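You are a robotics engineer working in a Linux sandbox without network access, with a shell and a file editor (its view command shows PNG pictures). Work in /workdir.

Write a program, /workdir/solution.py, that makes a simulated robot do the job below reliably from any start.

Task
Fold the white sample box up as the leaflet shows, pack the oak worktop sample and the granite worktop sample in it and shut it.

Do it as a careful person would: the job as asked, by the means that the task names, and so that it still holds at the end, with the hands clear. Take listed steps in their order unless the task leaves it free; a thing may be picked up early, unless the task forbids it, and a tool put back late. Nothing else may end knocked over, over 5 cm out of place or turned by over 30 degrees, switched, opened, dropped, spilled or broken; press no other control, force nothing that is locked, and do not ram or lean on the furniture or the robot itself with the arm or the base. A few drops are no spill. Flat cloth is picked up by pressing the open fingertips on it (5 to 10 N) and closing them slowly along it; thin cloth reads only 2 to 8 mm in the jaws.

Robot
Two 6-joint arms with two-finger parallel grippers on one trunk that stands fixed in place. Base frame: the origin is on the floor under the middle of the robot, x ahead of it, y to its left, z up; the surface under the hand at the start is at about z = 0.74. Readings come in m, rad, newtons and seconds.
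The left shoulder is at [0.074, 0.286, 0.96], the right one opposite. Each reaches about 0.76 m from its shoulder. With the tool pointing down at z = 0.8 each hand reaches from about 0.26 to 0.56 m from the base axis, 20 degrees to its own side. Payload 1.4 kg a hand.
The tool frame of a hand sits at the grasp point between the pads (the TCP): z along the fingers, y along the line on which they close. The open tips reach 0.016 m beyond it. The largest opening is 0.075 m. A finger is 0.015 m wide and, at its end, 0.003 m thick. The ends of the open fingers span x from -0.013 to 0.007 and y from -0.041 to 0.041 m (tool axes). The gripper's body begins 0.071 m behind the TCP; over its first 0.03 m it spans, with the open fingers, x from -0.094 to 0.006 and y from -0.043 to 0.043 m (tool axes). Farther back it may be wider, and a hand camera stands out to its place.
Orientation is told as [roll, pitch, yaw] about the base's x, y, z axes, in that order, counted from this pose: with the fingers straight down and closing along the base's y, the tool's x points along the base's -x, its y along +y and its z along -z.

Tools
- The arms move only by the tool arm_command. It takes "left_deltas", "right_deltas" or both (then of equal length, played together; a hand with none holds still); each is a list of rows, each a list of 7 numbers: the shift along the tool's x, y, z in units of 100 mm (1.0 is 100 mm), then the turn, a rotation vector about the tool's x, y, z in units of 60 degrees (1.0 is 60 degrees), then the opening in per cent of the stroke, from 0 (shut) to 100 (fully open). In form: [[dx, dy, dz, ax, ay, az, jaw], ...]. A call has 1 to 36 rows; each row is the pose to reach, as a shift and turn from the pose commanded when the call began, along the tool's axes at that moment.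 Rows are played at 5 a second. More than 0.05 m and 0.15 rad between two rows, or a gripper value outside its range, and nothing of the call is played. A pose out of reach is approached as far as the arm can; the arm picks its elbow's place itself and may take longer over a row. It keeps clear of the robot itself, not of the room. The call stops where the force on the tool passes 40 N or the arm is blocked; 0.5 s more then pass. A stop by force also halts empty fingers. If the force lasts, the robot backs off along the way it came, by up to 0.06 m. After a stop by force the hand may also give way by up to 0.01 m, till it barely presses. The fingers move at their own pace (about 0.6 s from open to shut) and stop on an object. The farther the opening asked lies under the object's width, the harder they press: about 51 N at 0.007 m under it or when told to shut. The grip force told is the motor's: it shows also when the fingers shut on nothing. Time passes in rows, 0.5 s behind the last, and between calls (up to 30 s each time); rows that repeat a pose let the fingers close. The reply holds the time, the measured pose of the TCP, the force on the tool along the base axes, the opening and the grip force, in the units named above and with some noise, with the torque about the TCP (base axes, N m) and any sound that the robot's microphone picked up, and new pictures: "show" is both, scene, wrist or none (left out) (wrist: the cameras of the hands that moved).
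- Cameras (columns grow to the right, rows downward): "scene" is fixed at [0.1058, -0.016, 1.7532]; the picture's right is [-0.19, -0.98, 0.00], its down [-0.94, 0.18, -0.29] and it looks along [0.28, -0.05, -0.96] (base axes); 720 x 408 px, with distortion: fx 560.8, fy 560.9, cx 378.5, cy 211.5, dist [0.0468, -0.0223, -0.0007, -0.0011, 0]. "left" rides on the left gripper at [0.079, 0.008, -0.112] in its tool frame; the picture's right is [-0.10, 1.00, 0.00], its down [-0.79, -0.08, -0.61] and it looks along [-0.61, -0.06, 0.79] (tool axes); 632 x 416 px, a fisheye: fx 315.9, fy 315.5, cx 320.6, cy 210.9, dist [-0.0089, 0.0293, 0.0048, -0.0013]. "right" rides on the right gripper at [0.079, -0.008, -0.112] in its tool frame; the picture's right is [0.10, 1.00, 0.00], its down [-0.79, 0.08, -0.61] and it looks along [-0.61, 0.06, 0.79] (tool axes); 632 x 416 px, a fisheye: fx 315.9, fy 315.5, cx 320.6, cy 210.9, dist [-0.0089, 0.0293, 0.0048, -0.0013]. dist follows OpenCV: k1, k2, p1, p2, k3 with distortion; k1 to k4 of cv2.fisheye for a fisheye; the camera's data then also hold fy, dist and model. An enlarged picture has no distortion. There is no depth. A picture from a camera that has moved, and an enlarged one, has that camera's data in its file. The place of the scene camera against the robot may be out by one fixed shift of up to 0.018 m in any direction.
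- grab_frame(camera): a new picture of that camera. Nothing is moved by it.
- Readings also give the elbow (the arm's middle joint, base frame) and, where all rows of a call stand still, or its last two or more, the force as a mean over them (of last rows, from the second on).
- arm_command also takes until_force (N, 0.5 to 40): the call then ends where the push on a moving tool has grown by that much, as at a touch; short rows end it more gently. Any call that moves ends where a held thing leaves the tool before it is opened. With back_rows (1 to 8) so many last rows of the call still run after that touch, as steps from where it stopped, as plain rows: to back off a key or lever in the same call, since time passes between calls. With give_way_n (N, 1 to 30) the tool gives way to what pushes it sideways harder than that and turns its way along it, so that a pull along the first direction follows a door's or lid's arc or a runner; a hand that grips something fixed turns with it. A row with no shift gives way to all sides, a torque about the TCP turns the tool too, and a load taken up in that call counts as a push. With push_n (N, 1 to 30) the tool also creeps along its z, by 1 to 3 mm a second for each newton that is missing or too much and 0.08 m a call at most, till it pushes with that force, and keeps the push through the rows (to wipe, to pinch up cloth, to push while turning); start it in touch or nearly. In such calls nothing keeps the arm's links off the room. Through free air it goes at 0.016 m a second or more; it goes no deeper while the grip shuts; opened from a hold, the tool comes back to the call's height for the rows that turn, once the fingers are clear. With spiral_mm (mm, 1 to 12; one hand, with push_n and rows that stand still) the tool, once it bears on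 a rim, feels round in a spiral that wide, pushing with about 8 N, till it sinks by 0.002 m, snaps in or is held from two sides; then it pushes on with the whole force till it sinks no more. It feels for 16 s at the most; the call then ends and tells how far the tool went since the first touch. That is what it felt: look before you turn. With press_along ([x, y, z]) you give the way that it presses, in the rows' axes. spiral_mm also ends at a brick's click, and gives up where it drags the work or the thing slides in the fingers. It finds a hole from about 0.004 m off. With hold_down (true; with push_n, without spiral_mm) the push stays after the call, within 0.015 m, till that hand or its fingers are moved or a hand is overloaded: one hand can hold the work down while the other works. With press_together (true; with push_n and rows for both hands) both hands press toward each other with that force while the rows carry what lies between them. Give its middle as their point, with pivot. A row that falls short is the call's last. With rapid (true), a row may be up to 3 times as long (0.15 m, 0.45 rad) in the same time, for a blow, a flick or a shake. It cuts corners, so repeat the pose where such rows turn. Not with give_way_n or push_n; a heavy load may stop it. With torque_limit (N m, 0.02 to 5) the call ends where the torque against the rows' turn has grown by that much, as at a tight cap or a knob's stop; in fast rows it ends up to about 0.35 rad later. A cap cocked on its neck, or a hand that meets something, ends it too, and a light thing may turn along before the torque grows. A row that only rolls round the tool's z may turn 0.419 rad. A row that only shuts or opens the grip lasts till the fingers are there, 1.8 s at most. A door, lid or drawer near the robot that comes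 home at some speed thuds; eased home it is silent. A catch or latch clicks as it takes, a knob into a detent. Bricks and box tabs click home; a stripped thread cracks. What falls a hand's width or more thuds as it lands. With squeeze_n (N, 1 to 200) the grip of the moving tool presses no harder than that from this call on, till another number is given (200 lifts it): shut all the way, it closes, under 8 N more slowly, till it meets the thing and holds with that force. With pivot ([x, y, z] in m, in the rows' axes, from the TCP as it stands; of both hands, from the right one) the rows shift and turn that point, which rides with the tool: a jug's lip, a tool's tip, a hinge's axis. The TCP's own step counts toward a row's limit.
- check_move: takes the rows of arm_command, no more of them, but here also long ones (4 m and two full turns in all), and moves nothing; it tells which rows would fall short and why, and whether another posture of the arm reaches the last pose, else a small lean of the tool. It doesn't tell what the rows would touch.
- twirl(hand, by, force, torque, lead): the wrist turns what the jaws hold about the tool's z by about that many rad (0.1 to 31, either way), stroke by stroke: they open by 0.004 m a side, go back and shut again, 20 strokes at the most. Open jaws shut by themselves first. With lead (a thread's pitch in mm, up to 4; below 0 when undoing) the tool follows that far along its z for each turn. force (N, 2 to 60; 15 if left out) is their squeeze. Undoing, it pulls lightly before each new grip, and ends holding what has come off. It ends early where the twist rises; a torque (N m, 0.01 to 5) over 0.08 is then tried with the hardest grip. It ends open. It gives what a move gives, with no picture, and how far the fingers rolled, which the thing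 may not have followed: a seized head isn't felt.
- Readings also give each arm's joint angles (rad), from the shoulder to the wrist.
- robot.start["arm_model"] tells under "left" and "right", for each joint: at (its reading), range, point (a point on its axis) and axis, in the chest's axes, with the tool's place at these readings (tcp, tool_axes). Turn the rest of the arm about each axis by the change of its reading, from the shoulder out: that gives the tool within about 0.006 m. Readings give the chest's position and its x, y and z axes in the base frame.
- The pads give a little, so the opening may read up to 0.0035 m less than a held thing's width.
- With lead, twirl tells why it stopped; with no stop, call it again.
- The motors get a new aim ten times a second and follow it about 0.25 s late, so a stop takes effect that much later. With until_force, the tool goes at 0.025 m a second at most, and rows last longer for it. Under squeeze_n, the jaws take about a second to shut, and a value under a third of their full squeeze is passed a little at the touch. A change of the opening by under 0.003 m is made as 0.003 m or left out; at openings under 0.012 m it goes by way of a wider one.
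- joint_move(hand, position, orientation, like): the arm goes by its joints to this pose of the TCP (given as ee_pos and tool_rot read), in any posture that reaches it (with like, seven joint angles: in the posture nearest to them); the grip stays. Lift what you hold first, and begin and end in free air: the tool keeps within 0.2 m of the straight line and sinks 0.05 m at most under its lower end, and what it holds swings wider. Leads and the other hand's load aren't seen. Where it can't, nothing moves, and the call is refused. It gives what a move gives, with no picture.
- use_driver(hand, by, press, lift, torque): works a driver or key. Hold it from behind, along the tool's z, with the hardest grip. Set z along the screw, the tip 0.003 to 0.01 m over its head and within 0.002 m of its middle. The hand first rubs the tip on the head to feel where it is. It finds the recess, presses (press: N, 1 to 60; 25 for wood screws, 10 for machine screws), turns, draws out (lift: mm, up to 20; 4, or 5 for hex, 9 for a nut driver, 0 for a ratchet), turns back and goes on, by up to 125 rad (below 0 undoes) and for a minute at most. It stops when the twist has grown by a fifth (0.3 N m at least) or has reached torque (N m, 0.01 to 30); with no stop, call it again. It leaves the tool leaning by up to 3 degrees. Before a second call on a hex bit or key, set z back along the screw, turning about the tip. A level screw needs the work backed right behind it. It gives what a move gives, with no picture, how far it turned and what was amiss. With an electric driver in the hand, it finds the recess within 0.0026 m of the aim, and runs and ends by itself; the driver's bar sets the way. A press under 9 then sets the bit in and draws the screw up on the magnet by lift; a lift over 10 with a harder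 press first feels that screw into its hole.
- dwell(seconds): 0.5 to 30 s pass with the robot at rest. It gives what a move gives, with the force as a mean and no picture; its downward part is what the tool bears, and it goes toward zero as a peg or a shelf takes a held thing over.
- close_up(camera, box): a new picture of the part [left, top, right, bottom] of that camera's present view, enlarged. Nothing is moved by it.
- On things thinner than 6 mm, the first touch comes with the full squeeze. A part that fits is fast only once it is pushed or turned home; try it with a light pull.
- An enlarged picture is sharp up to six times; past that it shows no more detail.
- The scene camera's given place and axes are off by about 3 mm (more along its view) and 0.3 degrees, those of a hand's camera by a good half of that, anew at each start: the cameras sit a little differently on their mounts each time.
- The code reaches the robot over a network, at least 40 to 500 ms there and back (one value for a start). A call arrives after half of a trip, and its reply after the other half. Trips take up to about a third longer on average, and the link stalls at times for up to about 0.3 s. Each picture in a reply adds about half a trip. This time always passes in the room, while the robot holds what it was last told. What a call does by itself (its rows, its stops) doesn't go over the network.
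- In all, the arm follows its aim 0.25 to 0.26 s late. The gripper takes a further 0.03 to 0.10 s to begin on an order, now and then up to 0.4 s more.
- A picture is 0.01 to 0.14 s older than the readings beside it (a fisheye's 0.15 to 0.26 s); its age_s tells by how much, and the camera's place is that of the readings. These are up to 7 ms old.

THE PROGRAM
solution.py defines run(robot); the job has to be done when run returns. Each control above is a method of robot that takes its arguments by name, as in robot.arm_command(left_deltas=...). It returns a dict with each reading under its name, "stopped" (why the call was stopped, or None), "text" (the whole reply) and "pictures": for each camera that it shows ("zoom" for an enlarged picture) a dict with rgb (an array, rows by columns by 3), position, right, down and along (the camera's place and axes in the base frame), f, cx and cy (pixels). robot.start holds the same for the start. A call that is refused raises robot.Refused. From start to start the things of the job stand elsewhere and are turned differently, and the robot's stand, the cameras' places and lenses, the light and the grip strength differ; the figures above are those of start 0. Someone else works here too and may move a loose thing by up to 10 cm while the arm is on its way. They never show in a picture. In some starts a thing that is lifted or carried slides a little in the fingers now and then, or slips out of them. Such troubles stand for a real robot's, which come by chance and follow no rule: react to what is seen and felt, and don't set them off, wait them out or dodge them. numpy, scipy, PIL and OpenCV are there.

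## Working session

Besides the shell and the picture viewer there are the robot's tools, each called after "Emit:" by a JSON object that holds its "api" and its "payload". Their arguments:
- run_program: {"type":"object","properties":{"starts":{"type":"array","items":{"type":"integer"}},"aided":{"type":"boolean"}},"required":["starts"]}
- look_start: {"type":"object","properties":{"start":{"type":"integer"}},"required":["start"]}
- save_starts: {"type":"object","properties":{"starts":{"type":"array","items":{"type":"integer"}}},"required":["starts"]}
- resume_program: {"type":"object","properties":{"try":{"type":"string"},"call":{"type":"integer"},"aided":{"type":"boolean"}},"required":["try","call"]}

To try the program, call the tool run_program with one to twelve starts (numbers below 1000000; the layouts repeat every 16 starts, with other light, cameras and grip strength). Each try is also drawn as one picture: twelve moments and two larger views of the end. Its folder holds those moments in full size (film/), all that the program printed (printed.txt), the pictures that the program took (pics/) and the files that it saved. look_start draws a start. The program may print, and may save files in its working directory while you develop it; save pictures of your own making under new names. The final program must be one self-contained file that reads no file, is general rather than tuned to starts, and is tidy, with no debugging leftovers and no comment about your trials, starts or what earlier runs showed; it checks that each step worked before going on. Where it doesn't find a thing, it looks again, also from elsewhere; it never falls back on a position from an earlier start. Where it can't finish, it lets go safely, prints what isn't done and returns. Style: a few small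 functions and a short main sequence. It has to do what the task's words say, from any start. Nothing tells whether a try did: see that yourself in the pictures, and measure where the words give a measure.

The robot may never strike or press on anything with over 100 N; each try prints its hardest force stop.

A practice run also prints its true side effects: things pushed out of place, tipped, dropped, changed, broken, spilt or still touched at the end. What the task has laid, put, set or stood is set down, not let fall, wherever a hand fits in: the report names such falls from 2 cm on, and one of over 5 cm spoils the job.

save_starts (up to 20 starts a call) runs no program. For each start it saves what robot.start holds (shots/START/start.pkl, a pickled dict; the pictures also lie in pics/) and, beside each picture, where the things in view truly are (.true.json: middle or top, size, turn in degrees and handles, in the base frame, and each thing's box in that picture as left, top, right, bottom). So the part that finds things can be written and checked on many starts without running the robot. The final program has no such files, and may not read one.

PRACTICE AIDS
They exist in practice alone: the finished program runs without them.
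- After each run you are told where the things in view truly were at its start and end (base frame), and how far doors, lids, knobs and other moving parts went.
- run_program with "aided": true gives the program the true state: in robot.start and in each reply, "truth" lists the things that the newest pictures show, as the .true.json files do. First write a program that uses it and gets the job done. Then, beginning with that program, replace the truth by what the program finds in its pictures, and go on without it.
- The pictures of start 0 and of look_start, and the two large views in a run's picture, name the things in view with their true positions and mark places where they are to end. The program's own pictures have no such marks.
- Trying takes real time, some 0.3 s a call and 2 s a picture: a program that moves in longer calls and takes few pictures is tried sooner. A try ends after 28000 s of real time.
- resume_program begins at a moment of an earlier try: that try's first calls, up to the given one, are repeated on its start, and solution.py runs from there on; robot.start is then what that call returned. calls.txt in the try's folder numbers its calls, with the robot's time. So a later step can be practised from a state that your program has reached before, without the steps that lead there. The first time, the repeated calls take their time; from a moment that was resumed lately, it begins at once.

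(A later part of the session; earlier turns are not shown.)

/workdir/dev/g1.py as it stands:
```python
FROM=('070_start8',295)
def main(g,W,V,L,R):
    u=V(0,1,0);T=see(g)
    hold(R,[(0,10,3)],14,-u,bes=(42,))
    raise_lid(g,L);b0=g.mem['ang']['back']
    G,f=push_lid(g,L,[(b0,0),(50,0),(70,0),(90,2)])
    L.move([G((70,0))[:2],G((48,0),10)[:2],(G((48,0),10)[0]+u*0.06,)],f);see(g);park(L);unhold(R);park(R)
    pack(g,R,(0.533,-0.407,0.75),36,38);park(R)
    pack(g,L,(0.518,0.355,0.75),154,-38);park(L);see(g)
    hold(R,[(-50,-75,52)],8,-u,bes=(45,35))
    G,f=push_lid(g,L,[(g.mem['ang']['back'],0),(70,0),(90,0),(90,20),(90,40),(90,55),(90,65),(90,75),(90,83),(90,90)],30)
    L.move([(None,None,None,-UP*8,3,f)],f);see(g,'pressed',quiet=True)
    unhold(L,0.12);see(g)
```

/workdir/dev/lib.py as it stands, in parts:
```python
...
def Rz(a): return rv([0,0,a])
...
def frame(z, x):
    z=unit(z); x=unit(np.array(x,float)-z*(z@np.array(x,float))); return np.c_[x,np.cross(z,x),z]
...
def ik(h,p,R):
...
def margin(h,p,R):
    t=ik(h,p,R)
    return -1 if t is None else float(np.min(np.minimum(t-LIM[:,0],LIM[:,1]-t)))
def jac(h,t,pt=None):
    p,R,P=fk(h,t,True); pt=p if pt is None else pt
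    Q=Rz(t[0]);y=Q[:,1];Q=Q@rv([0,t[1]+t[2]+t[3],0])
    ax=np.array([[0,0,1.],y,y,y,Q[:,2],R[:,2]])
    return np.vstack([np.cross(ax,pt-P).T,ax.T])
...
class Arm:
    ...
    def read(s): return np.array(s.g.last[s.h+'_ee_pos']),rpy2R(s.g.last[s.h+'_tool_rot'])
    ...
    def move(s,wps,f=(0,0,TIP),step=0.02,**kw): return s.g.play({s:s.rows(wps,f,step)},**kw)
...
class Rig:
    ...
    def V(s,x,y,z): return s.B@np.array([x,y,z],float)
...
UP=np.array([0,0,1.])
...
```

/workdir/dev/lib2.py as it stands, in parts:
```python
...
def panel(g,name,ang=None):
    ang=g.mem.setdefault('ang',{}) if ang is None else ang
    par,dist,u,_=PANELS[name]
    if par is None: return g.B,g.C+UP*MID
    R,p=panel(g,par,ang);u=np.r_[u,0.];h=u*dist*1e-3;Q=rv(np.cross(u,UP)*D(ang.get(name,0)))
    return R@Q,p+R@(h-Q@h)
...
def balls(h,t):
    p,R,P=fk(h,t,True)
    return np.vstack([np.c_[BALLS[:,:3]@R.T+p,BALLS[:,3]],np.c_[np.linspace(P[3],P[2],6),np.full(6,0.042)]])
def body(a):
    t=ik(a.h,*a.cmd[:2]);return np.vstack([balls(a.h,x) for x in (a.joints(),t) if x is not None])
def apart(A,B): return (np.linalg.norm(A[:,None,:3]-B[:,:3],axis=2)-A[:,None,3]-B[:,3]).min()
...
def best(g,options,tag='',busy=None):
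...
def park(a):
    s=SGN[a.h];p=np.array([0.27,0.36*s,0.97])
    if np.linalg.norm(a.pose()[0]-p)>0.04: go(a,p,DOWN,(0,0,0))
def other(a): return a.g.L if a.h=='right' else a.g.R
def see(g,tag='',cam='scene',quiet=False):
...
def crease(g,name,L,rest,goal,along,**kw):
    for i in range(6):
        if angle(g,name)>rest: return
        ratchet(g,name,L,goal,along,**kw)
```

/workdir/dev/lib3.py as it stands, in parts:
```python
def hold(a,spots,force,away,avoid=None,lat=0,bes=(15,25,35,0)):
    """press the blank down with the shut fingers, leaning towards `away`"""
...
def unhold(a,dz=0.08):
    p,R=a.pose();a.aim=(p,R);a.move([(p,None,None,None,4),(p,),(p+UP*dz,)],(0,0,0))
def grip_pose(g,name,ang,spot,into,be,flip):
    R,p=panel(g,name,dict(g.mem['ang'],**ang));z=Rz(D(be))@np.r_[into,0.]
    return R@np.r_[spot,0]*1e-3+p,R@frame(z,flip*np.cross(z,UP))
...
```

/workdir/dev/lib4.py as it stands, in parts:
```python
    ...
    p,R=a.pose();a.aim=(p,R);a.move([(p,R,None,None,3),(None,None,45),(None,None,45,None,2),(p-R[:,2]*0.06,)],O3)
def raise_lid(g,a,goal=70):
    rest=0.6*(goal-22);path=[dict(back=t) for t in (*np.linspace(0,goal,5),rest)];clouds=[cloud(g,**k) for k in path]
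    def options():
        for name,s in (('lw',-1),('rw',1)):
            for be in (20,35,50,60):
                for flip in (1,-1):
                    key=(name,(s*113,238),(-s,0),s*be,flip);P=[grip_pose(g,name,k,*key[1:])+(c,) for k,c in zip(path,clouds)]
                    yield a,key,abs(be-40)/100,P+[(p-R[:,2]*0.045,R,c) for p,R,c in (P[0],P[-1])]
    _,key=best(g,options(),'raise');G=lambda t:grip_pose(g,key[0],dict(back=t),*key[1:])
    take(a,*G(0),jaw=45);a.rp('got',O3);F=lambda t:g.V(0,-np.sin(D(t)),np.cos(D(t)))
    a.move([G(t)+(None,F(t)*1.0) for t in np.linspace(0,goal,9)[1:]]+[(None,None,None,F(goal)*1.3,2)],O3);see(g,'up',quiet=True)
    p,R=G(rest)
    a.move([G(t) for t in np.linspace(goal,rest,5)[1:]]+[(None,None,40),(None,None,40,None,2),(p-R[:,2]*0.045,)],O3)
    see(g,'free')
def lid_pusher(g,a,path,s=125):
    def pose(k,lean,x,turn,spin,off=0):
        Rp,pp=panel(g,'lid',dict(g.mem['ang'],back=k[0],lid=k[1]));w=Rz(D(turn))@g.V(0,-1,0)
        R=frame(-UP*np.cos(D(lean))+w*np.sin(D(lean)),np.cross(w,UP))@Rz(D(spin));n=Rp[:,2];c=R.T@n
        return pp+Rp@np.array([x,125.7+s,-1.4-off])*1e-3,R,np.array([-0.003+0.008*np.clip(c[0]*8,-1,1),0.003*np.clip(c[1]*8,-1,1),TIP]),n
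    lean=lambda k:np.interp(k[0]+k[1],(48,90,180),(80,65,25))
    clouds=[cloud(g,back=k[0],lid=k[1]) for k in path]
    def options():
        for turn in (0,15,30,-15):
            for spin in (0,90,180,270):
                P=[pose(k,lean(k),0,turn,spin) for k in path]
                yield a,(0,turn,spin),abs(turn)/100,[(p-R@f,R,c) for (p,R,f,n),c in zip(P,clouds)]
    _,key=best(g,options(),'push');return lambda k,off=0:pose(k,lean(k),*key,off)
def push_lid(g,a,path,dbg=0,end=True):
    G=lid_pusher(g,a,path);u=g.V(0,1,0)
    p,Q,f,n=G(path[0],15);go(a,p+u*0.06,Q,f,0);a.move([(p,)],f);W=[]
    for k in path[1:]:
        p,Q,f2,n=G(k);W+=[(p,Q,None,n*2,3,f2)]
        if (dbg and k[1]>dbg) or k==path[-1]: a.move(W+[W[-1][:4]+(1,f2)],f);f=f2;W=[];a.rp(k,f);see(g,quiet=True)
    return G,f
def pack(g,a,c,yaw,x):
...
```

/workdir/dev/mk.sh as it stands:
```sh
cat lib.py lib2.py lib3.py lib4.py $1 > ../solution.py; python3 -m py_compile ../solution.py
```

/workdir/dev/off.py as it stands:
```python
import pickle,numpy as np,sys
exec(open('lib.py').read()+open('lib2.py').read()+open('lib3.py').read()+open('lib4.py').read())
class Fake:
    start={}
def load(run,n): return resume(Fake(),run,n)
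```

View /tmp/a.png

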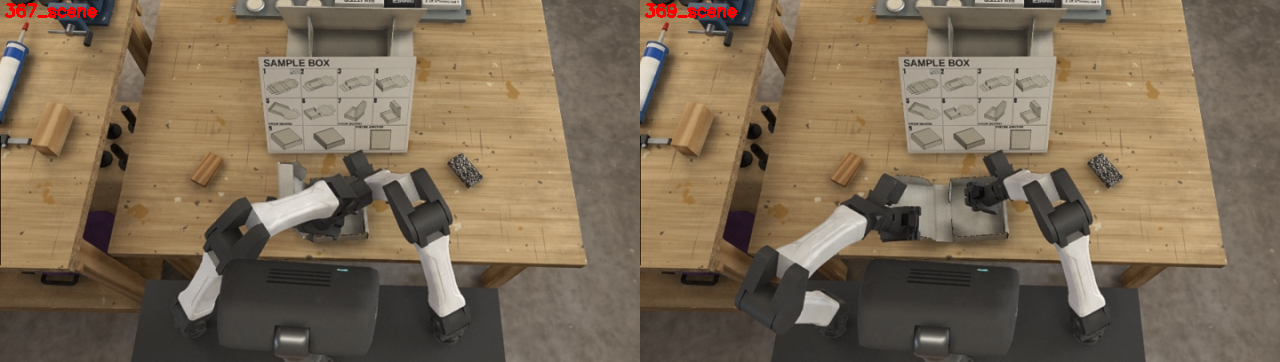

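```bash
cd /workdir/dev; python3 - <<'E'
s=open('lib2.py').read()
s=s.replace("np.c_[np.linspace(P[3],P[2],6),np.full(6,0.042)]])","np.c_[np.linspace(P[3],P[2],6),np.full(6,0.042)],np.r_[P[4]+0.06*jac(h,t)[3:,4],0.04]])")
open('lib2.py','w').write(s)
E
cat > t.py <<'E'
exec(open('off.py').read())
for run in ('073_start8','074_start8'):
  g=load(run,301);L,R=g.L,g.R
  print(apart(body(L),body(R)))
for k,off in (((22,0),60),((22,0),0),((50,0),0),((90,0),0),((90,45),0),((90,90),0)):
  Rp,pp=panel(g,'lid',dict(back=k[0],lid=k[1]));p=pp+Rp@[0,0.25,0]+g.V(0,off,0)*1e-3
  print(k,off)
  for lean in ((85,70,55) if sum(k)<100 else (60,45,20)):
    o=[]
    for turn in (-15,0,20,40,60):
      w=Rz(D(turn))@g.V(0,-1,0)
      o.append('/'.join('%2.0f'%max(0,10*margin('left',p-Q[:,2]*TIP,Q)) for Q in [frame(-UP*np.cos(D(lean))+w*np.sin(D(lean)),np.cross(w,UP))@Rz(D(spin)) for spin in (0,90,180,270)]))
    print('  ',lean,' | '.join(o))
E
python3 t.py
```

```text
-0.001608731685360243
-0.0007339580900335846
(22, 0) 60
   85  0/ 0/ 0/ 0 |  0/ 0/ 0/ 0 |  1/ 1/ 0/ 1 |  0/ 0/ 0/ 0 |  0/ 0/ 0/ 0
   70  0/ 0/ 0/ 1 |  3/ 0/ 0/ 4 |  3/ 3/ 0/ 3 |  4/ 2/ 0/ 0 |  0/ 0/ 0/ 0
   55  3/ 0/ 0/ 4 |  6/ 2/ 0/ 7 |  6/ 6/ 0/ 5 |  5/ 3/ 0/ 0 |  2/ 2/ 0/ 0
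(22, 0) 0
   85  0/ 0/ 0/ 0 |  1/ 0/ 1/ 2 |  1/ 1/ 0/ 0 |  0/ 0/ 0/ 0 |  0/ 0/ 0/ 0
   70  2/ 0/ 0/ 3 |  3/ 2/ 0/ 4 |  4/ 4/ 0/ 1 |  3/ 1/ 0/ 0 |  0/ 0/ 0/ 0
   55  5/ 1/ 0/ 6 |  6/ 5/ 0/ 6 |  6/ 5/ 0/ 2 |  4/ 3/ 1/ 0 |  1/ 2/ 1/ 0
(50, 0) 0
   85  0/ 0/ 0/ 0 |  1/ 1/ 0/ 1 |  1/ 1/ 0/ 0 |  0/ 0/ 0/ 0 |  0/ 0/ 0/ 0
   70  3/ 0/ 0/ 4 |  3/ 3/ 0/ 3 |  5/ 4/ 0/ 0 |  2/ 2/ 0/ 0 |  1/ 1/ 1/ 0
   55  5/ 3/ 0/ 6 |  6/ 6/ 0/ 5 |  7/ 6/ 0/ 0 |  4/ 4/ 2/ 0 |  2/ 4/ 2/ 0
(90, 0) 0
   85  1/ 1/ 0/ 1 |  3/ 3/ 2/ 0 |  1/ 3/ 0/ 0 |  0/ 2/ 0/ 0 |  0/ 2/ 0/ 0
   70  3/ 3/ 0/ 3 |  4/ 5/ 0/ 0 |  6/ 6/ 2/ 0 |  4/ 4/ 3/ 0 |  3/ 5/ 4/ 0
   55  6/ 6/ 0/ 4 |  7/ 7/ 0/ 0 |  8/ 8/ 1/ 0 |  6/ 7/ 5/ 0 |  4/ 7/ 6/ 0
(90, 45) 0
   60  6/ 6/ 0/ 0 |  7/ 8/ 0/ 0 |  8/ 9/ 3/ 0 |  5/ 8/ 6/ 0 |  3/ 9/ 8/ 0
   45  8/ 8/ 0/ 1 |  9/10/ 0/ 0 |  9/12/ 2/ 0 |  6/11/ 6/ 0 |  2/12/ 9/ 0
   20  4/ 4/ 0/ 0 |  6/ 6/ 0/ 0 |  7/ 6/ 2/ 0 |  6/ 7/ 6/ 0 |  2/ 6/ 7/ 0
(90, 90) 0
   60  6/ 6/ 0/ 0 |  8/ 8/ 0/ 0 |  8/ 9/ 3/ 0 |  5/ 8/ 6/ 0 |  2/ 9/ 9/ 0
   45  8/ 9/ 0/ 0 | 10/10/ 0/ 0 |  8/12/ 3/ 0 |  5/11/ 6/ 0 |  2/12/10/ 0
   20  6/ 6/ 0/ 0 |  8/ 8/ 0/ 0 |  9/ 8/ 3/ 0 |  5/ 9/ 6/ 0 |  1/ 8/ 9/ 0
```

```bash
cd /workdir/dev; python3 - <<'E'
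s=open('lib4.py').read()
s=s.replace("_,key=best(g,options(),'raise');G=lambda t:grip_pose(g,key[0],dict(back=t),*key[1:])","_,key=best(g,options(),'raise',False);G=lambda t:grip_pose(g,key[0],dict(back=t),*key[1:])\n    hold(other(a),[(0,0,3),(40,0,3),(-40,0,3),(0,-20,3),(40,-20,3)],14,g.V(0,-1,0),avoid=[G(goal),G(goal*0.7)],bes=(30,40,20))")
s=s.replace("(48,90,180),(80,65,25))","(40,90,180),(72,62,30))").replace("for turn in (0,15,30,-15):","for turn in (0,20,35):").replace("abs(turn)/100,","abs(turn-20)/100,")
open('lib4.py','w').write(s)
E
sed -i '/hold(R,\[(0,10,3)\]/d' g1.py; sh mk.sh g1.py
```

```text
(no output)
```

Emit:
{"api": "resume_program", "payload": {"try": "070_start8", "call": 295, "aided": true}}

```text
start 8: the program ran to its end; ended at 750 s after 9 calls; force stops 0; side effects: sample box roll is still touched; picture: runs/075_start8/film.png
truly, at the start (base frame, m): white sample box middle [0.435, -0.031, 0.741], turned 4.0 degrees; oak worktop sample middle [0.518, 0.355, 0.75], turned 154.0 degrees; white sample box inside top [0.435, -0.03, 0.743], turned 4.0 degrees; granite worktop sample middle [0.533, -0.407, 0.75], turned 36.0 degrees; white sample box left lid wing middle [0.321, 0.162, 0.741], turned to 0.0 degrees (shut 90.0, open 0.0); white sample box left front ear middle [0.331, -0.141, 0.741], turned to -0.0 degrees (shut 90.0, open 0.0); white sample box lid middle [0.421, 0.165, 0.741], turned to 0.0 degrees (shut 90.0, open 0.0); white sample box lid flap middle [0.415, 0.257, 0.741], turned to 0.0 degrees (shut 90.0, open 0.0); white sample box inner wall middle [0.446, -0.188, 0.741], turned to 0.0 degrees (shut 90.0, open 0.0); white sample box wall top middle [0.444, -0.16, 0.741], turned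 to -0.0 degrees (shut 90.0, open 0.0); white sample box left back ear middle [0.317, 0.061, 0.741], turned to 0.0 degrees (shut 90.0, open 0.0); white sample box back wall middle [0.428, 0.07, 0.741], turned to -0.0 degrees (shut 90.0, open 0.0); white sample box front wall middle [0.442, -0.132, 0.741], turned to -0.0 degrees (shut 90.0, open 0.0); white sample box left side middle [0.324, -0.039, 0.741], turned to 0.0 degrees (shut 90.0, open 0.0); white sample box right lid wing middle [0.521, 0.176, 0.741], turned to 0.0 degrees (shut 90.0, open 0.0); white sample box right back ear middle [0.539, 0.077, 0.741], turned to 0.0 degrees (shut 90.0, open 0.0)
truly, at the end (base frame, m): white sample box middle [0.398, -0.036, 0.741], turned 6.0 degrees; oak worktop sample middle [0.518, 0.355, 0.75], turned 154.0 degrees; white sample box inside top [0.397, -0.034, 0.743], turned 6.0 degrees; granite worktop sample middle [0.533, -0.407, 0.75], turned 36.0 degrees; white sample box right side middle [0.484, -0.027, 0.766], turned to 89.8 degrees (shut 90.0, open 0.0); white sample box wall top middle [0.405, -0.109, 0.79], turned to 94.6 degrees (shut 90.0, open 0.0); white sample box inner wall middle [0.405, -0.105, 0.766], turned to 84.5 degrees (shut 90.0, open 0.0); white sample box front wall middle [0.405, -0.112, 0.766], turned to 89.9 degrees (shut 90.0, open 0.0); white sample box right back ear middle [0.449, 0.046, 0.766], turned to 82.5 degrees (shut 90.0, open 0.0); white sample box left lid wing middle [0.294, 0.144, 0.79], turned to 81.2 degrees (shut 90.0, open 0.0); white sample box lid flap middle [0.372, 0.214, 0.815], turned to 92.8 degrees (shut 90.0, open 0.0); white sample box back wall middle [0.387, 0.065, 0.744], turned to 5.9 degrees (shut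 90.0, open 0.0); white sample box left side middle [0.311, -0.045, 0.766], turned to 89.8 degrees (shut 90.0, open 0.0); white sample box left back ear middle [0.331, 0.032, 0.766], turned to 87.3 degrees (shut 90.0, open 0.0); white sample box lid middle [0.378, 0.156, 0.771], turned to 14.4 degrees (shut 90.0, open 0.0); white sample box right lid wing middle [0.462, 0.161, 0.79], turned to 82.7 degrees (shut 90.0, open 0.0)
truly, parts that move: white sample box left lid wing turns from 90 (shut) to 0 (open) degrees: 0 at the start, 0 to 81.7 on the way, 81.2 at the end; white sample box left front ear turns from 90 (shut) to 0 (open) degrees: -0 at the start, -0 to -0 on the way, -0 at the end; white sample box lid turns from 90 (shut) to 0 (open) degrees: 0 at the start, -0.1 to 40.2 on the way, 14.4 at the end; white sample box lid flap turns from 90 (shut) to 0 (open) degrees: 0 at the start, 0 to 92.8 on the way, 92.8 at the end; white sample box inner wall turns from 90 (shut) to 0 (open) degrees: 0 at the start, 0 to 89.2 on the way, 84.5 at the end; white sample box wall top turns from 90 (shut) to 0 (open) degrees: -0 at the start, -0 to 94.6 on the way, 94.6 at the end; white sample box left back ear turns from 90 (shut) to 0 (open) degrees: 0 at the start, 0 to 87.3 on the way, 87.3 at the end; white sample box back wall turns from 90 (shut) to 0 (open) degrees: -0 at the start, -0 to 25.6 on the way, 5.9 at the end
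[296]  moved [0. 0. 2.] 0 
 plan raise left ('lw', (-113, 238), (1, 0), -50, -1) m 0.15 c 14
 plan hold right (4, 0, 30, 180) m 0.28 c 17
[300] got L tip [-89.2 236.7  27.8] F [ 0.6  0.  -0.3] rot [-0.4  0.3 -0.4] o 2.0
[302] up moved [ 0.9 -1.1 13. ] 1 tilt 9 inner=85.1 top=94.0 front=90.5 rbe=83.3 lid=40.2 back=25.6
[304] free moved [ 1.  -0.1  1. ] 1 top=94.6 inner=84.5 back=5.9 lid=14.4
 plan push left (0, 20, 0) m 0.25 c -8
Traceback (most recent call last):
  File "solution.py", line 596, in lid_pusher
    _,key=best(g,options(),'push');return lambda k,off=0:pose(k,lean(k),*key,off)
          ~~~~^^^^^^^^^^^^^^^^^^^^
  File "solution.py", line 367, in best
    if top[0]<-5: raise ValueError('no plan '+tag)
                  ^^^^^^^^^^^^^^^^^^^^^^^^^^^^^^^^
ValueError: no plan push
```

```bash
cd /workdir/dev; python3 - <<'E'
s=open('g1.py').read()
s=s.replace("('070_start8',295)","('074_start8',304)").replace(";T=see(g)","").replace("raise_lid(g,L);","")
open('g1.py','w').write(s)
E
sh mk.sh g1.py; cat g1.py
```

```text
FROM=('074_start8',304)
def main(g,W,V,L,R):
    u=V(0,1,0)
    b0=g.mem['ang']['back']
    G,f=push_lid(g,L,[(b0,0),(50,0),(70,0),(90,2)])
    L.move([G((70,0))[:2],G((48,0),10)[:2],(G((48,0),10)[0]+u*0.06,)],f);see(g);park(L);unhold(R);park(R)
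    pack(g,R,(0.533,-0.407,0.75),36,38);park(R)
    pack(g,L,(0.518,0.355,0.75),154,-38);park(L);see(g)
    hold(R,[(-50,-75,52)],8,-u,bes=(45,35))
    G,f=push_lid(g,L,[(g.mem['ang']['back'],0),(70,0),(90,0),(90,20),(90,40),(90,55),(90,65),(90,75),(90,83),(90,90)],30)
    L.move([(None,None,None,-UP*8,3,f)],f);see(g,'pressed',quiet=True)
    unhold(L,0.12);see(g)
```

Emit:
{"api": "resume_program", "payload": {"try": "074_start8", "call": 304, "aided": true}}

```text
start 8: the program ran to its end; ended at 814 s after 21 calls; force stops 0; side effects: sample box roll is still touched; picture: runs/076_start8/film.png
truly, at the start (base frame, m): white sample box middle [0.435, -0.031, 0.741], turned 4.0 degrees; oak worktop sample middle [0.518, 0.355, 0.75], turned 154.0 degrees; white sample box inside top [0.435, -0.03, 0.743], turned 4.0 degrees; granite worktop sample middle [0.533, -0.407, 0.75], turned 36.0 degrees; white sample box left lid wing middle [0.321, 0.162, 0.741], turned to 0.0 degrees (shut 90.0, open 0.0); white sample box left front ear middle [0.331, -0.141, 0.741], turned to -0.0 degrees (shut 90.0, open 0.0); white sample box lid middle [0.421, 0.165, 0.741], turned to 0.0 degrees (shut 90.0, open 0.0); white sample box lid flap middle [0.415, 0.257, 0.741], turned to 0.0 degrees (shut 90.0, open 0.0); white sample box inner wall middle [0.446, -0.188, 0.741], turned to 0.0 degrees (shut 90.0, open 0.0); white sample box wall top middle [0.444, -0.16, 0.741], turned to -0.0 degrees (shut 90.0, open 0.0); white sample box left back ear middle [0.317, 0.061, 0.741], turned to 0.0 degrees (shut 90.0, open 0.0); white sample box back wall middle [0.428, 0.07, 0.741], turned to -0.0 degrees (shut 90.0, open 0.0); white sample box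 front wall middle [0.442, -0.132, 0.741], turned to -0.0 degrees (shut 90.0, open 0.0); white sample box left side middle [0.324, -0.039, 0.741], turned to 0.0 degrees (shut 90.0, open 0.0); white sample box right lid wing middle [0.521, 0.176, 0.741], turned to 0.0 degrees (shut 90.0, open 0.0); white sample box right back ear middle [0.539, 0.077, 0.741], turned to 0.0 degrees (shut 90.0, open 0.0)
truly, at the end (base frame, m): white sample box middle [0.392, -0.15, 0.741], turned 27.0 degrees; oak worktop sample middle [0.568, 0.301, 0.75], turned 154.0 degrees; white sample box inside top [0.391, -0.149, 0.743], turned 27.0 degrees; granite worktop sample middle [0.419, -0.13, 0.753], turned 117.0 degrees; white sample box left front ear middle [0.374, -0.242, 0.766], turned to 89.6 degrees (shut 90.0, open 0.0); white sample box wall top middle [0.425, -0.216, 0.791], turned to 89.9 degrees (shut 90.0, open 0.0); white sample box front wall middle [0.427, -0.219, 0.766], turned to 89.4 degrees (shut 90.0, open 0.0); white sample box inner wall middle [0.424, -0.212, 0.766], turned to 89.3 degrees (shut 90.0, open 0.0); white sample box left side middle [0.315, -0.19, 0.766], turned to 89.2 degrees (shut 90.0, open 0.0); white sample box left back ear middle [0.305, -0.111, 0.766], turned to 87.3 degrees (shut 90.0, open 0.0); white sample box right side middle [0.469, -0.111, 0.766], turned to 89.2 degrees (shut 90.0, open 0.0); white sample box right back ear middle [0.41, -0.055, 0.766], turned to 82.3 degrees (shut 90.0, open 0.0); white sample box back wall middle [0.346, -0.06, 0.744], turned to 6.4 degrees (shut 90.0, open 0.0); white sample box left lid wing middle [0.227, -0.013, 0.773], turned to 80.9 degrees (shut 90.0, open 0.0); white sample box lid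 middle [0.303, 0.025, 0.755], turned to -0.4 degrees (shut 90.0, open 0.0); white sample box right lid wing middle [0.378, 0.064, 0.773], turned to 82.5 degrees (shut 90.0, open 0.0)
truly, parts that move: white sample box left lid wing turns from 90 (shut) to 0 (open) degrees: 0 at the start, 0 to 81.7 on the way, 80.9 at the end; white sample box left front ear turns from 90 (shut) to 0 (open) degrees: -0 at the start, -0 to 89.6 on the way, 89.6 at the end; white sample box lid turns from 90 (shut) to 0 (open) degrees: 0 at the start, -0.4 to 9 on the way, -0.4 at the end; white sample box lid flap turns from 90 (shut) to 0 (open) degrees: 0 at the start, 0 to 92.8 on the way, 92.6 at the end; white sample box inner wall turns from 90 (shut) to 0 (open) degrees: 0 at the start, 0 to 89.3 on the way, 89.3 at the end; white sample box wall top turns from 90 (shut) to 0 (open) degrees: -0 at the start, -0 to 89.9 on the way, 89.9 at the end; white sample box left back ear turns from 90 (shut) to 0 (open) degrees: 0 at the start, 0 to 89.2 on the way, 87.3 at the end; white sample box back wall turns from 90 (shut) to 0 (open) degrees: -0 at the start, -0 to 85.4 on the way, 6.4 at the end
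 plan push left (0, 20, 0) m 0.26 c 32
 resync [ -2.1   0.4   3.1 -11.6  -1.3  -7.6]
[308] (90, 2) L tip [ -0.   71.  178.3] F [-3.6  2.4  0.7] rot [-0.5 -0.5 -0.6] o 0.0
[309]  moved [-1.   0.1  1. ] 0 lid=9.0 back=85.4 rbe=89.2 lbe=89.2
[311]  moved [-1.   0.1  1. ] 0 rbe=84.0 back=32.8
 plan pack right (0, 0, -30) m 0.47 c 21
[316] got R tip [  95.  -386.    17.8] F [ 1.9 -0.7  1.5] rot [-0.2 -0.1  0.1] o 51.7
 plan pack left (1, 1, -30) m 0.57 c 20
[320] got L tip [167.2 368.9  32.2] F [-2.4 -0.4  5.7] rot [-1.2 -1.9 -1.2] o 0.0
[323]  moved [ -17.1 -114.8    1. ] 21 back=6.4 rbe=82.3
 plan hold right (0, 0, 45, 90) m 0.38 c 77
 plan push left (0, 0, 0) m -0.45 c -9000
Traceback (most recent call last):
  File "solution.py", line 596, in lid_pusher
    _,key=best(g,options(),'push');return lambda k,off=0:pose(k,lean(k),*key,off)
          ~~~~^^^^^^^^^^^^^^^^^^^^
  File "solution.py", line 367, in best
    if top[0]<-5: raise ValueError('no plan '+tag)
                  ^^^^^^^^^^^^^^^^^^^^^^^^^^^^^^^^
ValueError: no plan push
```

```bash
cd /workdir/dev; cat > g1.py <<'E'
FROM=('076_start8',318)
def main(g,W,V,L,R):
    u=V(0,1,0);see(g)
    hold(R,[(-50,-75,52)],8,-u,bes=(45,35))
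    G,f=push_lid(g,L,[(g.mem['ang']['back'],0),(50,0),(70,0),(90,0),(90,20),(90,40),(90,55),(90,65),(90,75),(90,83),(90,90)],30)
    L.move([(None,None,None,-UP*8,3,f)],f);see(g,'pressed',quiet=True)
    unhold(L,0.12);see(g)
E
sh mk.sh g1.py
```

```text
(no output)
```

Emit:
{"api": "resume_program", "payload": {"try": "076_start8", "call": 318, "aided": true}}

```text
start 8: the program ran to its end; ended at 824 s after 21 calls; force stops 0; side effects: sample box front is still touched; picture: runs/077_start8/film.png
truly, at the start (base frame, m): white sample box middle [0.435, -0.031, 0.741], turned 4.0 degrees; oak worktop sample middle [0.518, 0.355, 0.75], turned 154.0 degrees; white sample box inside top [0.435, -0.03, 0.743], turned 4.0 degrees; granite worktop sample middle [0.533, -0.407, 0.75], turned 36.0 degrees; white sample box left lid wing middle [0.321, 0.162, 0.741], turned to 0.0 degrees (shut 90.0, open 0.0); white sample box left front ear middle [0.331, -0.141, 0.741], turned to -0.0 degrees (shut 90.0, open 0.0); white sample box lid middle [0.421, 0.165, 0.741], turned to 0.0 degrees (shut 90.0, open 0.0); white sample box lid flap middle [0.415, 0.257, 0.741], turned to 0.0 degrees (shut 90.0, open 0.0); white sample box inner wall middle [0.446, -0.188, 0.741], turned to 0.0 degrees (shut 90.0, open 0.0); white sample box wall top middle [0.444, -0.16, 0.741], turned to -0.0 degrees (shut 90.0, open 0.0); white sample box left back ear middle [0.317, 0.061, 0.741], turned to 0.0 degrees (shut 90.0, open 0.0); white sample box back wall middle [0.428, 0.07, 0.741], turned to -0.0 degrees (shut 90.0, open 0.0); white sample box front wall middle [0.442, -0.132, 0.741], turned to -0.0 degrees (shut 90.0, open 0.0); white sample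 box left side middle [0.324, -0.039, 0.741], turned to 0.0 degrees (shut 90.0, open 0.0); white sample box right lid wing middle [0.521, 0.176, 0.741], turned to 0.0 degrees (shut 90.0, open 0.0); white sample box right back ear middle [0.539, 0.077, 0.741], turned to 0.0 degrees (shut 90.0, open 0.0)
truly, at the end (base frame, m): white sample box middle [0.432, -0.136, 0.741], turned -60.0 degrees; oak worktop sample middle [0.518, 0.355, 0.75], turned 154.0 degrees; granite worktop sample middle [0.446, -0.17, 0.753], turned 29.0 degrees; white sample box left front ear middle [0.339, -0.124, 0.766], turned to 89.6 degrees (shut 90.0, open 0.0); white sample box wall top middle [0.368, -0.174, 0.791], turned to 89.8 degrees (shut 90.0, open 0.0); white sample box front wall middle [0.365, -0.175, 0.766], turned to 89.4 degrees (shut 90.0, open 0.0); white sample box inner wall middle [0.372, -0.172, 0.766], turned to 89.4 degrees (shut 90.0, open 0.0); white sample box left side middle [0.388, -0.061, 0.766], turned to 89.2 degrees (shut 90.0, open 0.0); white sample box lid flap middle [0.569, -0.056, 0.911], turned to 93.2 degrees (shut 90.0, open 0.0); white sample box left lid wing middle [0.5, 0.003, 0.85], turned to 78.8 degrees (shut 90.0, open 0.0); white sample box lid middle [0.557, -0.063, 0.839], turned to 19.7 degrees (shut 90.0, open 0.0); white sample box right side middle [0.476, -0.211, 0.766], turned to 89.2 degrees (shut 90.0, open 0.0); white sample box left back ear middle [0.466, -0.048, 0.766], turned to 88.0 degrees (shut 90.0, open 0.0); white sample box right lid wing middle [0.586, -0.144, 0.85], turned to 82.7 degrees (shut 90.0, open 0.0); white sample box back wall middle [0.513, -0.089, 0.758], turned to 43.4 degrees (shut 90.0, open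 0.0); white sample box right back ear middle [0.527, -0.15, 0.766], turned to 85.6 degrees (shut 90.0, open 0.0)
truly, parts that move: white sample box left lid wing turns from 90 (shut) to 0 (open) degrees: 0 at the start, 0 to 80.9 on the way, 78.8 at the end; white sample box left front ear turns from 90 (shut) to 0 (open) degrees: -0 at the start, -0 to 90.2 on the way, 89.6 at the end; white sample box lid turns from 90 (shut) to 0 (open) degrees: 0 at the start, -0.4 to 41.5 on the way, 19.7 at the end; white sample box lid flap turns from 90 (shut) to 0 (open) degrees: 0 at the start, 0 to 94.4 on the way, 93.2 at the end; white sample box inner wall turns from 90 (shut) to 0 (open) degrees: 0 at the start, 0 to 89.4 on the way, 89.4 at the end; white sample box wall top turns from 90 (shut) to 0 (open) degrees: -0 at the start, -0 to 89.9 on the way, 89.8 at the end; white sample box left back ear turns from 90 (shut) to 0 (open) degrees: 0 at the start, 0 to 90.1 on the way, 88 at the end; white sample box back wall turns from 90 (shut) to 0 (open) degrees: -0 at the start, -0 to 90.6 on the way, 43.4 at the end
[319]  moved [ 1.  -0.1  1. ] 0 
 plan hold right (0, 0, 45, 0) m 0.69 c 65
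 plan push left (0, 20, 0) m 0.28 c 17
[324] (90, 40) L tip [ -0.9  -2.2 143.8] F [-1.7  3.7  1. ] rot [0.4 0.5 0.3] o 0.0
[325]  moved [0. 0. 1.] 0 lid=40.2 back=90.5 rbe=90.0 lbe=90.0
[326] (90, 55) L tip [ 14.7 -28.5 139. ] F [-1.1  4.6  4.7] rot [-2.  -2.6  1.4] o 0.0
[327]  moved [ 17.3 -27.    1. ] -20 lid=41.4 back=90.5 lbe=90.1 rbe=90.1
[328] (90, 65) L tip [ 23.6 -44.1 137.7] F [-2.5  8.   8.7] rot [-4.2 -4.2  1.5] o 0.0
[329]  moved [ 26.6 -43.    1. ] -31 lid=41.5 lw=79.6 back=90.6 lbe=90.1 rbe=90.1
[330] (90, 75) L tip [ 34.7 -45.8 100.5] F [2.4 3.1 3.6] rot [-2.3 -5.   4. ] o 0.0
[331]  moved [  24.3 -104.1    1. ] -66 lw=79.3 lid=41.3 lbe=90.1 flap=94.4 back=90.5 rbe=90.1
[332] (90, 83) L tip [ 44.4 -50.3  95.2] F [2.1 5.7 6.2] rot [-3.2 -7.2  4.5] o 0.0
[333]  moved [  24.3 -104.1    1. ] -66 lw=79.1 lid=41.3 lbe=90.1 flap=94.4 back=90.6 rbe=90.1
[334] (90, 90) L tip [ 55.1 -53.9  88.1] F [3.  5.6 6.3] rot [-4.1 -9.1  5.2] o 0.0
[335]  moved [  24.3 -104.1    1. ] -66 lid=41.3 lw=78.9 lbe=90.1 back=90.6 flap=94.4 rbe=90.1
STOPPED stopped in row 3 (left hand): the arm was blocked; the commanded pose 
[337] pressed moved [  24.1 -105.1    1. ] -66 lid=29.0 lw=78.8 lbe=89.9 back=90.4 rbe=89.9
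[339]  moved [  23.2 -105.     1. ] -66 lw=78.8 lid=19.7 back=43.4
```

```bash
cd /workdir/dev; python3 - <<'E'
s=open('lib4.py').read()
i=s.index('def raise_lid');j=s.index('def lid_pusher')
r=s[i:j].replace('dict(back=t)','dict(lid=t)').replace("\n    hold(other(a),[(0,0,3),(40,0,3),(-40,0,3),(0,-20,3),(40,-20,3)],14,g.V(0,-1,0),avoid=[G(goal),G(goal*0.7)],bes=(30,40,20))","")
r=r.replace("F=lambda t:g.V(0,-np.sin(D(t)),np.cos(D(t)))","F=lambda t:-UP*1.5").replace("goal=70","goal=72")
open('lib4.py','w').write(s[:i]+r+s[j:])
E
cat > g1.py <<'E'
FROM=('070_start8',295)
def main(g,W,V,L,R):
    u=V(0,1,0);A=g.mem['ang']
    crease(g,'lw',42,87,170,(213,200,226))
    crease(g,'rw',42,87,170,(213,200,226))
    raise_lid(g,L);hold(R,[(0,10,3)],14,-u,bes=(25,35));l=A['lid']
    G,f=push_lid(g,L,[(0,l),(25,l+5),(50,l+5),(70,l+5),(91,l+5)])
    L.move([G((65,l))[:2],G((35,l),10)[:2],(G((35,l),10)[0]+u*0.06,)],f);see(g);park(L);unhold(R);park(R)
    pack(g,R,(0.533,-0.407,0.75),36,38);park(R);see(g)
    hold(R,[(0,-75,52)],10,-u,bes=(45,35));l=A['lid']
    G,f=push_lid(g,L,[(A['back'],l),(60,l),(90,l+5),(90,42),(90,55),(90,65),(90,75),(90,83),(90,90)],45)
    L.move([(None,None,None,-UP*8,3,f)],f);see(g,'pressed',quiet=True)
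    unhold(L,0.12);see(g)
E
sh mk.sh g1.py
```

```text
(no output)
```

Emit:
{"api": "resume_program", "payload": {"try": "070_start8", "call": 295, "aided": true}}

```text
start 8: the program ran to its end; ended at 777 s after 18 calls; force stops 0; side effects: sample box is still touched; picture: runs/078_start8/film.png
truly, at the start (base frame, m): white sample box middle [0.435, -0.031, 0.741], turned 4.0 degrees; oak worktop sample middle [0.518, 0.355, 0.75], turned 154.0 degrees; white sample box inside top [0.435, -0.03, 0.743], turned 4.0 degrees; granite worktop sample middle [0.533, -0.407, 0.75], turned 36.0 degrees; white sample box left lid wing middle [0.321, 0.162, 0.741], turned to 0.0 degrees (shut 90.0, open 0.0); white sample box left front ear middle [0.331, -0.141, 0.741], turned to -0.0 degrees (shut 90.0, open 0.0); white sample box lid middle [0.421, 0.165, 0.741], turned to 0.0 degrees (shut 90.0, open 0.0); white sample box lid flap middle [0.415, 0.257, 0.741], turned to 0.0 degrees (shut 90.0, open 0.0); white sample box inner wall middle [0.446, -0.188, 0.741], turned to 0.0 degrees (shut 90.0, open 0.0); white sample box wall top middle [0.444, -0.16, 0.741], turned to -0.0 degrees (shut 90.0, open 0.0); white sample box left back ear middle [0.317, 0.061, 0.741], turned to 0.0 degrees (shut 90.0, open 0.0); white sample box back wall middle [0.428, 0.07, 0.741], turned to -0.0 degrees (shut 90.0, open 0.0); white sample box front wall middle [0.442, -0.132, 0.741], turned to -0.0 degrees (shut 90.0, open 0.0); white sample box left side middle [0.324, -0.039, 0.741], turned to 0.0 degrees (shut 90.0, open 0.0); white sample box right lid wing middle [0.521, 0.176, 0.741], turned to 0.0 degrees (shut 90.0, open 0.0); white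 sample box right back ear middle [0.539, 0.077, 0.741], turned to 0.0 degrees (shut 90.0, open 0.0)
truly, at the end (base frame, m): white sample box middle [0.399, -0.038, 0.741], turned 5.0 degrees; oak worktop sample middle [0.518, 0.355, 0.75], turned 154.0 degrees; white sample box inside top [0.399, -0.037, 0.743], turned 5.0 degrees; granite worktop sample middle [0.533, -0.407, 0.75], turned 36.0 degrees; white sample box inner wall middle [0.405, -0.108, 0.766], turned to 89.2 degrees (shut 90.0, open 0.0); white sample box front wall middle [0.406, -0.115, 0.766], turned to 89.4 degrees (shut 90.0, open 0.0); white sample box left lid wing middle [0.3, 0.134, 0.795], turned to 89.0 degrees (shut 90.0, open 0.0); white sample box wall top middle [0.406, -0.112, 0.791], turned to 89.9 degrees (shut 90.0, open 0.0); white sample box left side middle [0.312, -0.046, 0.766], turned to 89.2 degrees (shut 90.0, open 0.0); white sample box right side middle [0.485, -0.03, 0.766], turned to 89.2 degrees (shut 90.0, open 0.0); white sample box left back ear middle [0.333, 0.03, 0.766], turned to 87.3 degrees (shut 90.0, open 0.0); white sample box lid flap middle [0.377, 0.199, 0.83], turned to 92.6 degrees (shut 90.0, open 0.0); white sample box right back ear middle [0.451, 0.044, 0.766], turned to 81.9 degrees (shut 90.0, open 0.0); white sample box back wall middle [0.39, 0.063, 0.741], turned to 0.0 degrees (shut 90.0, open 0.0); white sample box lid middle [0.382, 0.148, 0.778], turned to 30.3 degrees (shut 90.0, open 0.0); white sample box right lid wing middle [0.464, 0.149, 0.795], turned to 90.4 degrees (shut 90.0, open 0.0)
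truly, parts that move: white sample box left lid wing turns from 90 (shut) to 0 (open) degrees: 0 at the start, 0 to 89.8 on the way, 89 at the end; white sample box left front ear turns from 90 (shut) to 0 (open) degrees: -0 at the start, -0 to -0 on the way, -0 at the end; white sample box lid turns from 90 (shut) to 0 (open) degrees: 0 at the start, 0 to 71.3 on the way, 30.3 at the end; white sample box lid flap turns from 90 (shut) to 0 (open) degrees: 0 at the start, 0 to 92.8 on the way, 92.6 at the end; white sample box inner wall turns from 90 (shut) to 0 (open) degrees: 0 at the start, 0 to 89.2 on the way, 89.2 at the end; white sample box wall top turns from 90 (shut) to 0 (open) degrees: -0 at the start, -0 to 89.9 on the way, 89.9 at the end; white sample box left back ear turns from 90 (shut) to 0 (open) degrees: 0 at the start, 0 to 87.3 on the way, 87.3 at the end; white sample box back wall turns from 90 (shut) to 0 (open) degrees: -0 at the start, -0.1 to -0 on the way, 0 at the end
 plan lw d 52 to 170 left (213, 10, 1) m 0.23 c 34
[300] free moved [-1.   0.1  2. ] 0 lw=89.6
 plan rw d 52 to 170 left (213, 0, -1) m 0.51 c 30
[305] free moved [ 1.  -0.1  2. ] 0 rw=90.4
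 plan raise left ('lw', (-113, 238), (1, 0), -50, -1) m 0.26 c 18
[307] got L tip [-86.5 237.   28.9] F [-0.1  0.9  1.6] rot [-0.3  0.5 -0.2] o 2.0
[309] up moved [ 3.5 -5.3  2. ] 1 lid=71.3
[311] free moved [ 1.8 -2.2  2. ] 0 lid=30.3
 plan hold right (0, 0, 25, 0) m 0.55 c 36
 plan push left (0, 20, 0) m 0.26 c -28
Traceback (most recent call last):
  File "solution.py", line 595, in lid_pusher
    _,key=best(g,options(),'push');return lambda k,off=0:pose(k,lean(k),*key,off)
          ~~~~^^^^^^^^^^^^^^^^^^^^
  File "solution.py", line 367, in best
    if top[0]<-5: raise ValueError('no plan '+tag)
                  ^^^^^^^^^^^^^^^^^^^^^^^^^^^^^^^^
ValueError: no plan push
```

```bash
cd /workdir/dev; cat > g1.py <<'E'
FROM=('078_start8',313)
def main(g,W,V,L,R):
    u=V(0,1,0);A=g.mem['ang'];l=A['lid']
    G,f=push_lid(g,L,[(0,l),(25,l+3),(45,l+3),(60,l+3)])
    L.move([G((35,l))[:2],G((20,l),10)[:2],(G((20,l),10)[0]+u*0.06,)],f);see(g);park(L);unhold(R);park(R)
    pack(g,R,(0.533,-0.407,0.75),36,38);park(R);see(g)
    hold(R,[(0,-75,52)],10,-u,bes=(50,));l=A['lid']
    G,f=push_lid(g,L,[(A['back'],l),(60,l),(90,l+5),(90,42),(90,55),(90,65),(90,75),(90,83),(90,90)],45)
    L.move([(None,None,None,-UP*8,3,f)],f);see(g,'pressed',quiet=True)
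    unhold(L,0.12);see(g)
E
sed -i "s/_,key=best(g,options(),'push')/_,key=best(g,options(),'push',False)/" lib4.py
sh mk.sh g1.py; cat > t.py <<'E'
exec(open('off.py').read())
g=load('078_start8',313);L,R=g.L,g.R;l=30
G=lid_pusher(g,L,[(0,l),(25,l+3),(45,l+3),(60,l+3)])
for k in ((45,33),(60,33),(75,33)):
    p,Q,f,n=G(k);print(apart(balls('left',ik('left',p-Q@f,Q)),body(R)))
g=load('077_start8',321);L,R=g.L,g.R;l=30
G=lid_pusher(g,L,[(20,l),(60,l),(90,l+5),(90,42),(90,55),(90,65),(90,75),(90,83),(90,90)])
for k in ((90,45),(90,70),(90,90)):
    p,Q,f,n=G(k);print(apart(balls('left',ik('left',p-Q@f,Q)),body(R)))
E
python3 t.py
```

```text
 plan push left (0, 20, 0) m 0.26 c 37
0.06610905298793848
0.027764201565768087
-0.010524814013466
 plan push left (0, 20, 0) m 0.35 c 42
0.0632291290302435
0.040262302722564605
0.02452215253128187
```

Emit:
{"api": "resume_program", "payload": {"try": "078_start8", "call": 313, "aided": true}}

```text
start 8: the program ran to its end; ended at 846 s after 32 calls; force stops 0; side effects: none; picture: runs/079_start8/film.png
truly, at the start (base frame, m): white sample box middle [0.435, -0.031, 0.741], turned 4.0 degrees; oak worktop sample middle [0.518, 0.355, 0.75], turned 154.0 degrees; white sample box inside top [0.435, -0.03, 0.743], turned 4.0 degrees; granite worktop sample middle [0.533, -0.407, 0.75], turned 36.0 degrees; white sample box left lid wing middle [0.321, 0.162, 0.741], turned to 0.0 degrees (shut 90.0, open 0.0); white sample box left front ear middle [0.331, -0.141, 0.741], turned to -0.0 degrees (shut 90.0, open 0.0); white sample box lid middle [0.421, 0.165, 0.741], turned to 0.0 degrees (shut 90.0, open 0.0); white sample box lid flap middle [0.415, 0.257, 0.741], turned to 0.0 degrees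 (shut 90.0, open 0.0); white sample box inner wall middle [0.446, -0.188, 0.741], turned to 0.0 degrees (shut 90.0, open 0.0); white sample box wall top middle [0.444, -0.16, 0.741], turned to -0.0 degrees (shut 90.0, open 0.0); white sample box left back ear middle [0.317, 0.061, 0.741], turned to 0.0 degrees (shut 90.0, open 0.0); white sample box back wall middle [0.428, 0.07, 0.741], turned to -0.0 degrees (shut 90.0, open 0.0); white sample box front wall middle [0.442, -0.132, 0.741], turned to -0.0 degrees (shut 90.0, open 0.0); white sample box left side middle [0.324, -0.039, 0.741], turned to 0.0 degrees (shut 90.0, open 0.0); white sample box right lid wing middle [0.521, 0.176, 0.741], turned to 0.0 degrees (shut 90.0, open 0.0); white sample box right back ear middle [0.539, 0.077, 0.741], turned to 0.0 degrees (shut 90.0, open 0.0)
truly, at the end (base frame, m): white sample box middle [0.399, -0.038, 0.741], turned 5.0 degrees; oak worktop sample middle [0.518, 0.355, 0.75], turned 154.0 degrees; granite worktop sample middle [0.432, -0.034, 0.753], turned 95.0 degrees; white sample box wall top middle [0.406, -0.111, 0.791], turned to 89.8 degrees (shut 90.0, open 0.0); white sample box front wall middle [0.406, -0.115, 0.766], turned to 89.4 degrees (shut 90.0, open 0.0); white sample box inner wall middle [0.406, -0.107, 0.766], turned to 89.4 degrees (shut 90.0, open 0.0); white sample box left side middle [0.313, -0.046, 0.766], turned to 89.2 degrees (shut 90.0, open 0.0); white sample box right side middle [0.486, -0.03, 0.766], turned to 89.2 degrees (shut 90.0, open 0.0); white sample box left back ear middle [0.333, 0.031, 0.766], turned to 87.3 degrees (shut 90.0, open 0.0); white sample box right back ear middle [0.451, 0.044, 0.766], turned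 to 81.8 degrees (shut 90.0, open 0.0); white sample box back wall middle [0.39, 0.063, 0.741], turned to 0.0 degrees (shut 90.0, open 0.0); white sample box left lid wing middle [0.3, 0.136, 0.794], turned to 88.9 degrees (shut 90.0, open 0.0); white sample box lid middle [0.382, 0.15, 0.776], turned to 28.7 degrees (shut 90.0, open 0.0); white sample box right lid wing middle [0.464, 0.151, 0.794], turned to 90.4 degrees (shut 90.0, open 0.0); white sample box lid flap middle [0.377, 0.202, 0.827], turned to 92.1 degrees (shut 90.0, open 0.0); leaflet middle [0.683, -0.026, 0.873], turned -88.0 degrees
truly, parts that move: white sample box left lid wing turns from 90 (shut) to 0 (open) degrees: 0 at the start, 0 to 89.8 on the way, 88.9 at the end; white sample box left front ear turns from 90 (shut) to 0 (open) degrees: -0 at the start, -0 to -0 on the way, -0 at the end; white sample box lid turns from 90 (shut) to 0 (open) degrees: 0 at the start, 0 to 71.3 on the way, 28.7 at the end; white sample box lid flap turns from 90 (shut) to 0 (open) degrees: 0 at the start, 0 to 92.8 on the way, 92.1 at the end; white sample box inner wall turns from 90 (shut) to 0 (open) degrees: 0 at the start, 0 to 89.4 on the way, 89.4 at the end; white sample box wall top turns from 90 (shut) to 0 (open) degrees: -0 at the start, -0 to 89.9 on the way, 89.8 at the end; white sample box left back ear turns from 90 (shut) to 0 (open) degrees: 0 at the start, 0 to 87.3 on the way, 87.3 at the end; white sample box back wall turns from 90 (shut) to 0 (open) degrees: -0 at the start, -0.1 to -0 on the way, 0 at the end
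 plan push left (0, 20, 0) m 0.26 c 38
[316] (60, 33.3) L tip [ -1.7  91.2 171.4] F [-1.6  1.  -1.2] rot [-1.  -0.4 -0.7] o 0.0
[317]  moved [0. 0. 1.] 0 lid=26.9
[319]  moved [0. 0. 1.] 0 lid=26.3
 plan pack right (0, 0, -30) m 0.47 c 21
[324] got R tip [  99.8 -380.1   18.2] F [ 1.2 -0.7  2.5] rot [-0.2  0.1  0.1] o 51.7
[327]  moved [0. 0. 1.] 0 
 plan hold right (0, 0, 50, 0) m 0.64 c 51
 plan push left (0, 20, 0) m 0.26 c 30
[332] (90, 55) L tip [ -4.4 -24.8 116.6] F [-2.8  2.8 -0.3] rot [ 0.2  0.5 -0.2] o 0.0
[333]  moved [0. 0. 1.] 0 lid=28.7
[334] (90, 65) L tip [ -4.7 -34.5  96.4] F [-2.5  2.2  0.8] rot [1.  0.7 0.1] o 0.0
[335]  moved [0. 0. 1.] 0 lid=28.7
[336] (90, 75) L tip [ -3.6 -40.9  75. ] F [-2.7  2.8  0. ] rot [1.2 0.7 0.1] o 0.0
[337]  moved [0. 0. 1.] 0 lid=28.7
[338] (90, 83) L tip [ -4.8 -42.   57.4] F [-1.9  1.   1.3] rot [ 1.5  1.  -0.2] o 0.0
[339]  moved [0. 0. 1.] 0 lid=28.7
[340] (90, 90) L tip [ -4.9 -41.8  41.6] F [-2.2  2.9  0.6] rot [1.6 0.8 0.1] o 0.0
[341]  moved [0. 0. 1.] 0 lid=28.7
[343] pressed moved [0. 0. 1.] 0 lid=28.7
[345]  moved [0. 0. 1.] 0 lid=28.7
```

```bash
cd /workdir/dev; sed -n 326,331p ../runs/079_start8/calls.txt; cat > g1.py <<'E'
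FROM=('079_start8',329)
def main(g,W,V,L,R):
    u=V(0,1,0);A=g.mem['ang'];l=A['lid']
    G,f=push_lid(g,L,[(0,l),(3,58),(25,60),(50,60),(70,58),(82,58),(90,60),(90,68),(90,75),(90,83),(90,90)],50)
    L.move([(None,None,None,-UP*8,3,f)],f);see(g,'pressed',quiet=True)
    unhold(L,0.12);see(g)
E
sed -i 's/path,s=125)/path,s=105)/' lib4.py; sh mk.sh g1.py;  cat > t.py <<'E'
exec(open('off.py').read())
g=load('079_start8',329);L,R=g.L,g.R;l=g.mem['ang']['lid']
G=lid_pusher(g,L,[(0,l),(3,58),(25,60),(50,60),(70,58),(82,58),(90,60),(90,68),(90,75),(90,83),(90,90)])
E
python3 t.py
```

```text
326 817.7 s arm_command
327 817.9 s grab_frame
328 821.4 s arm_command
329 824.7 s arm_command
330 828.2 s arm_command
331 829.6 s arm_command
 plan push left (0, 20, 0) m 0.29 c 21
```

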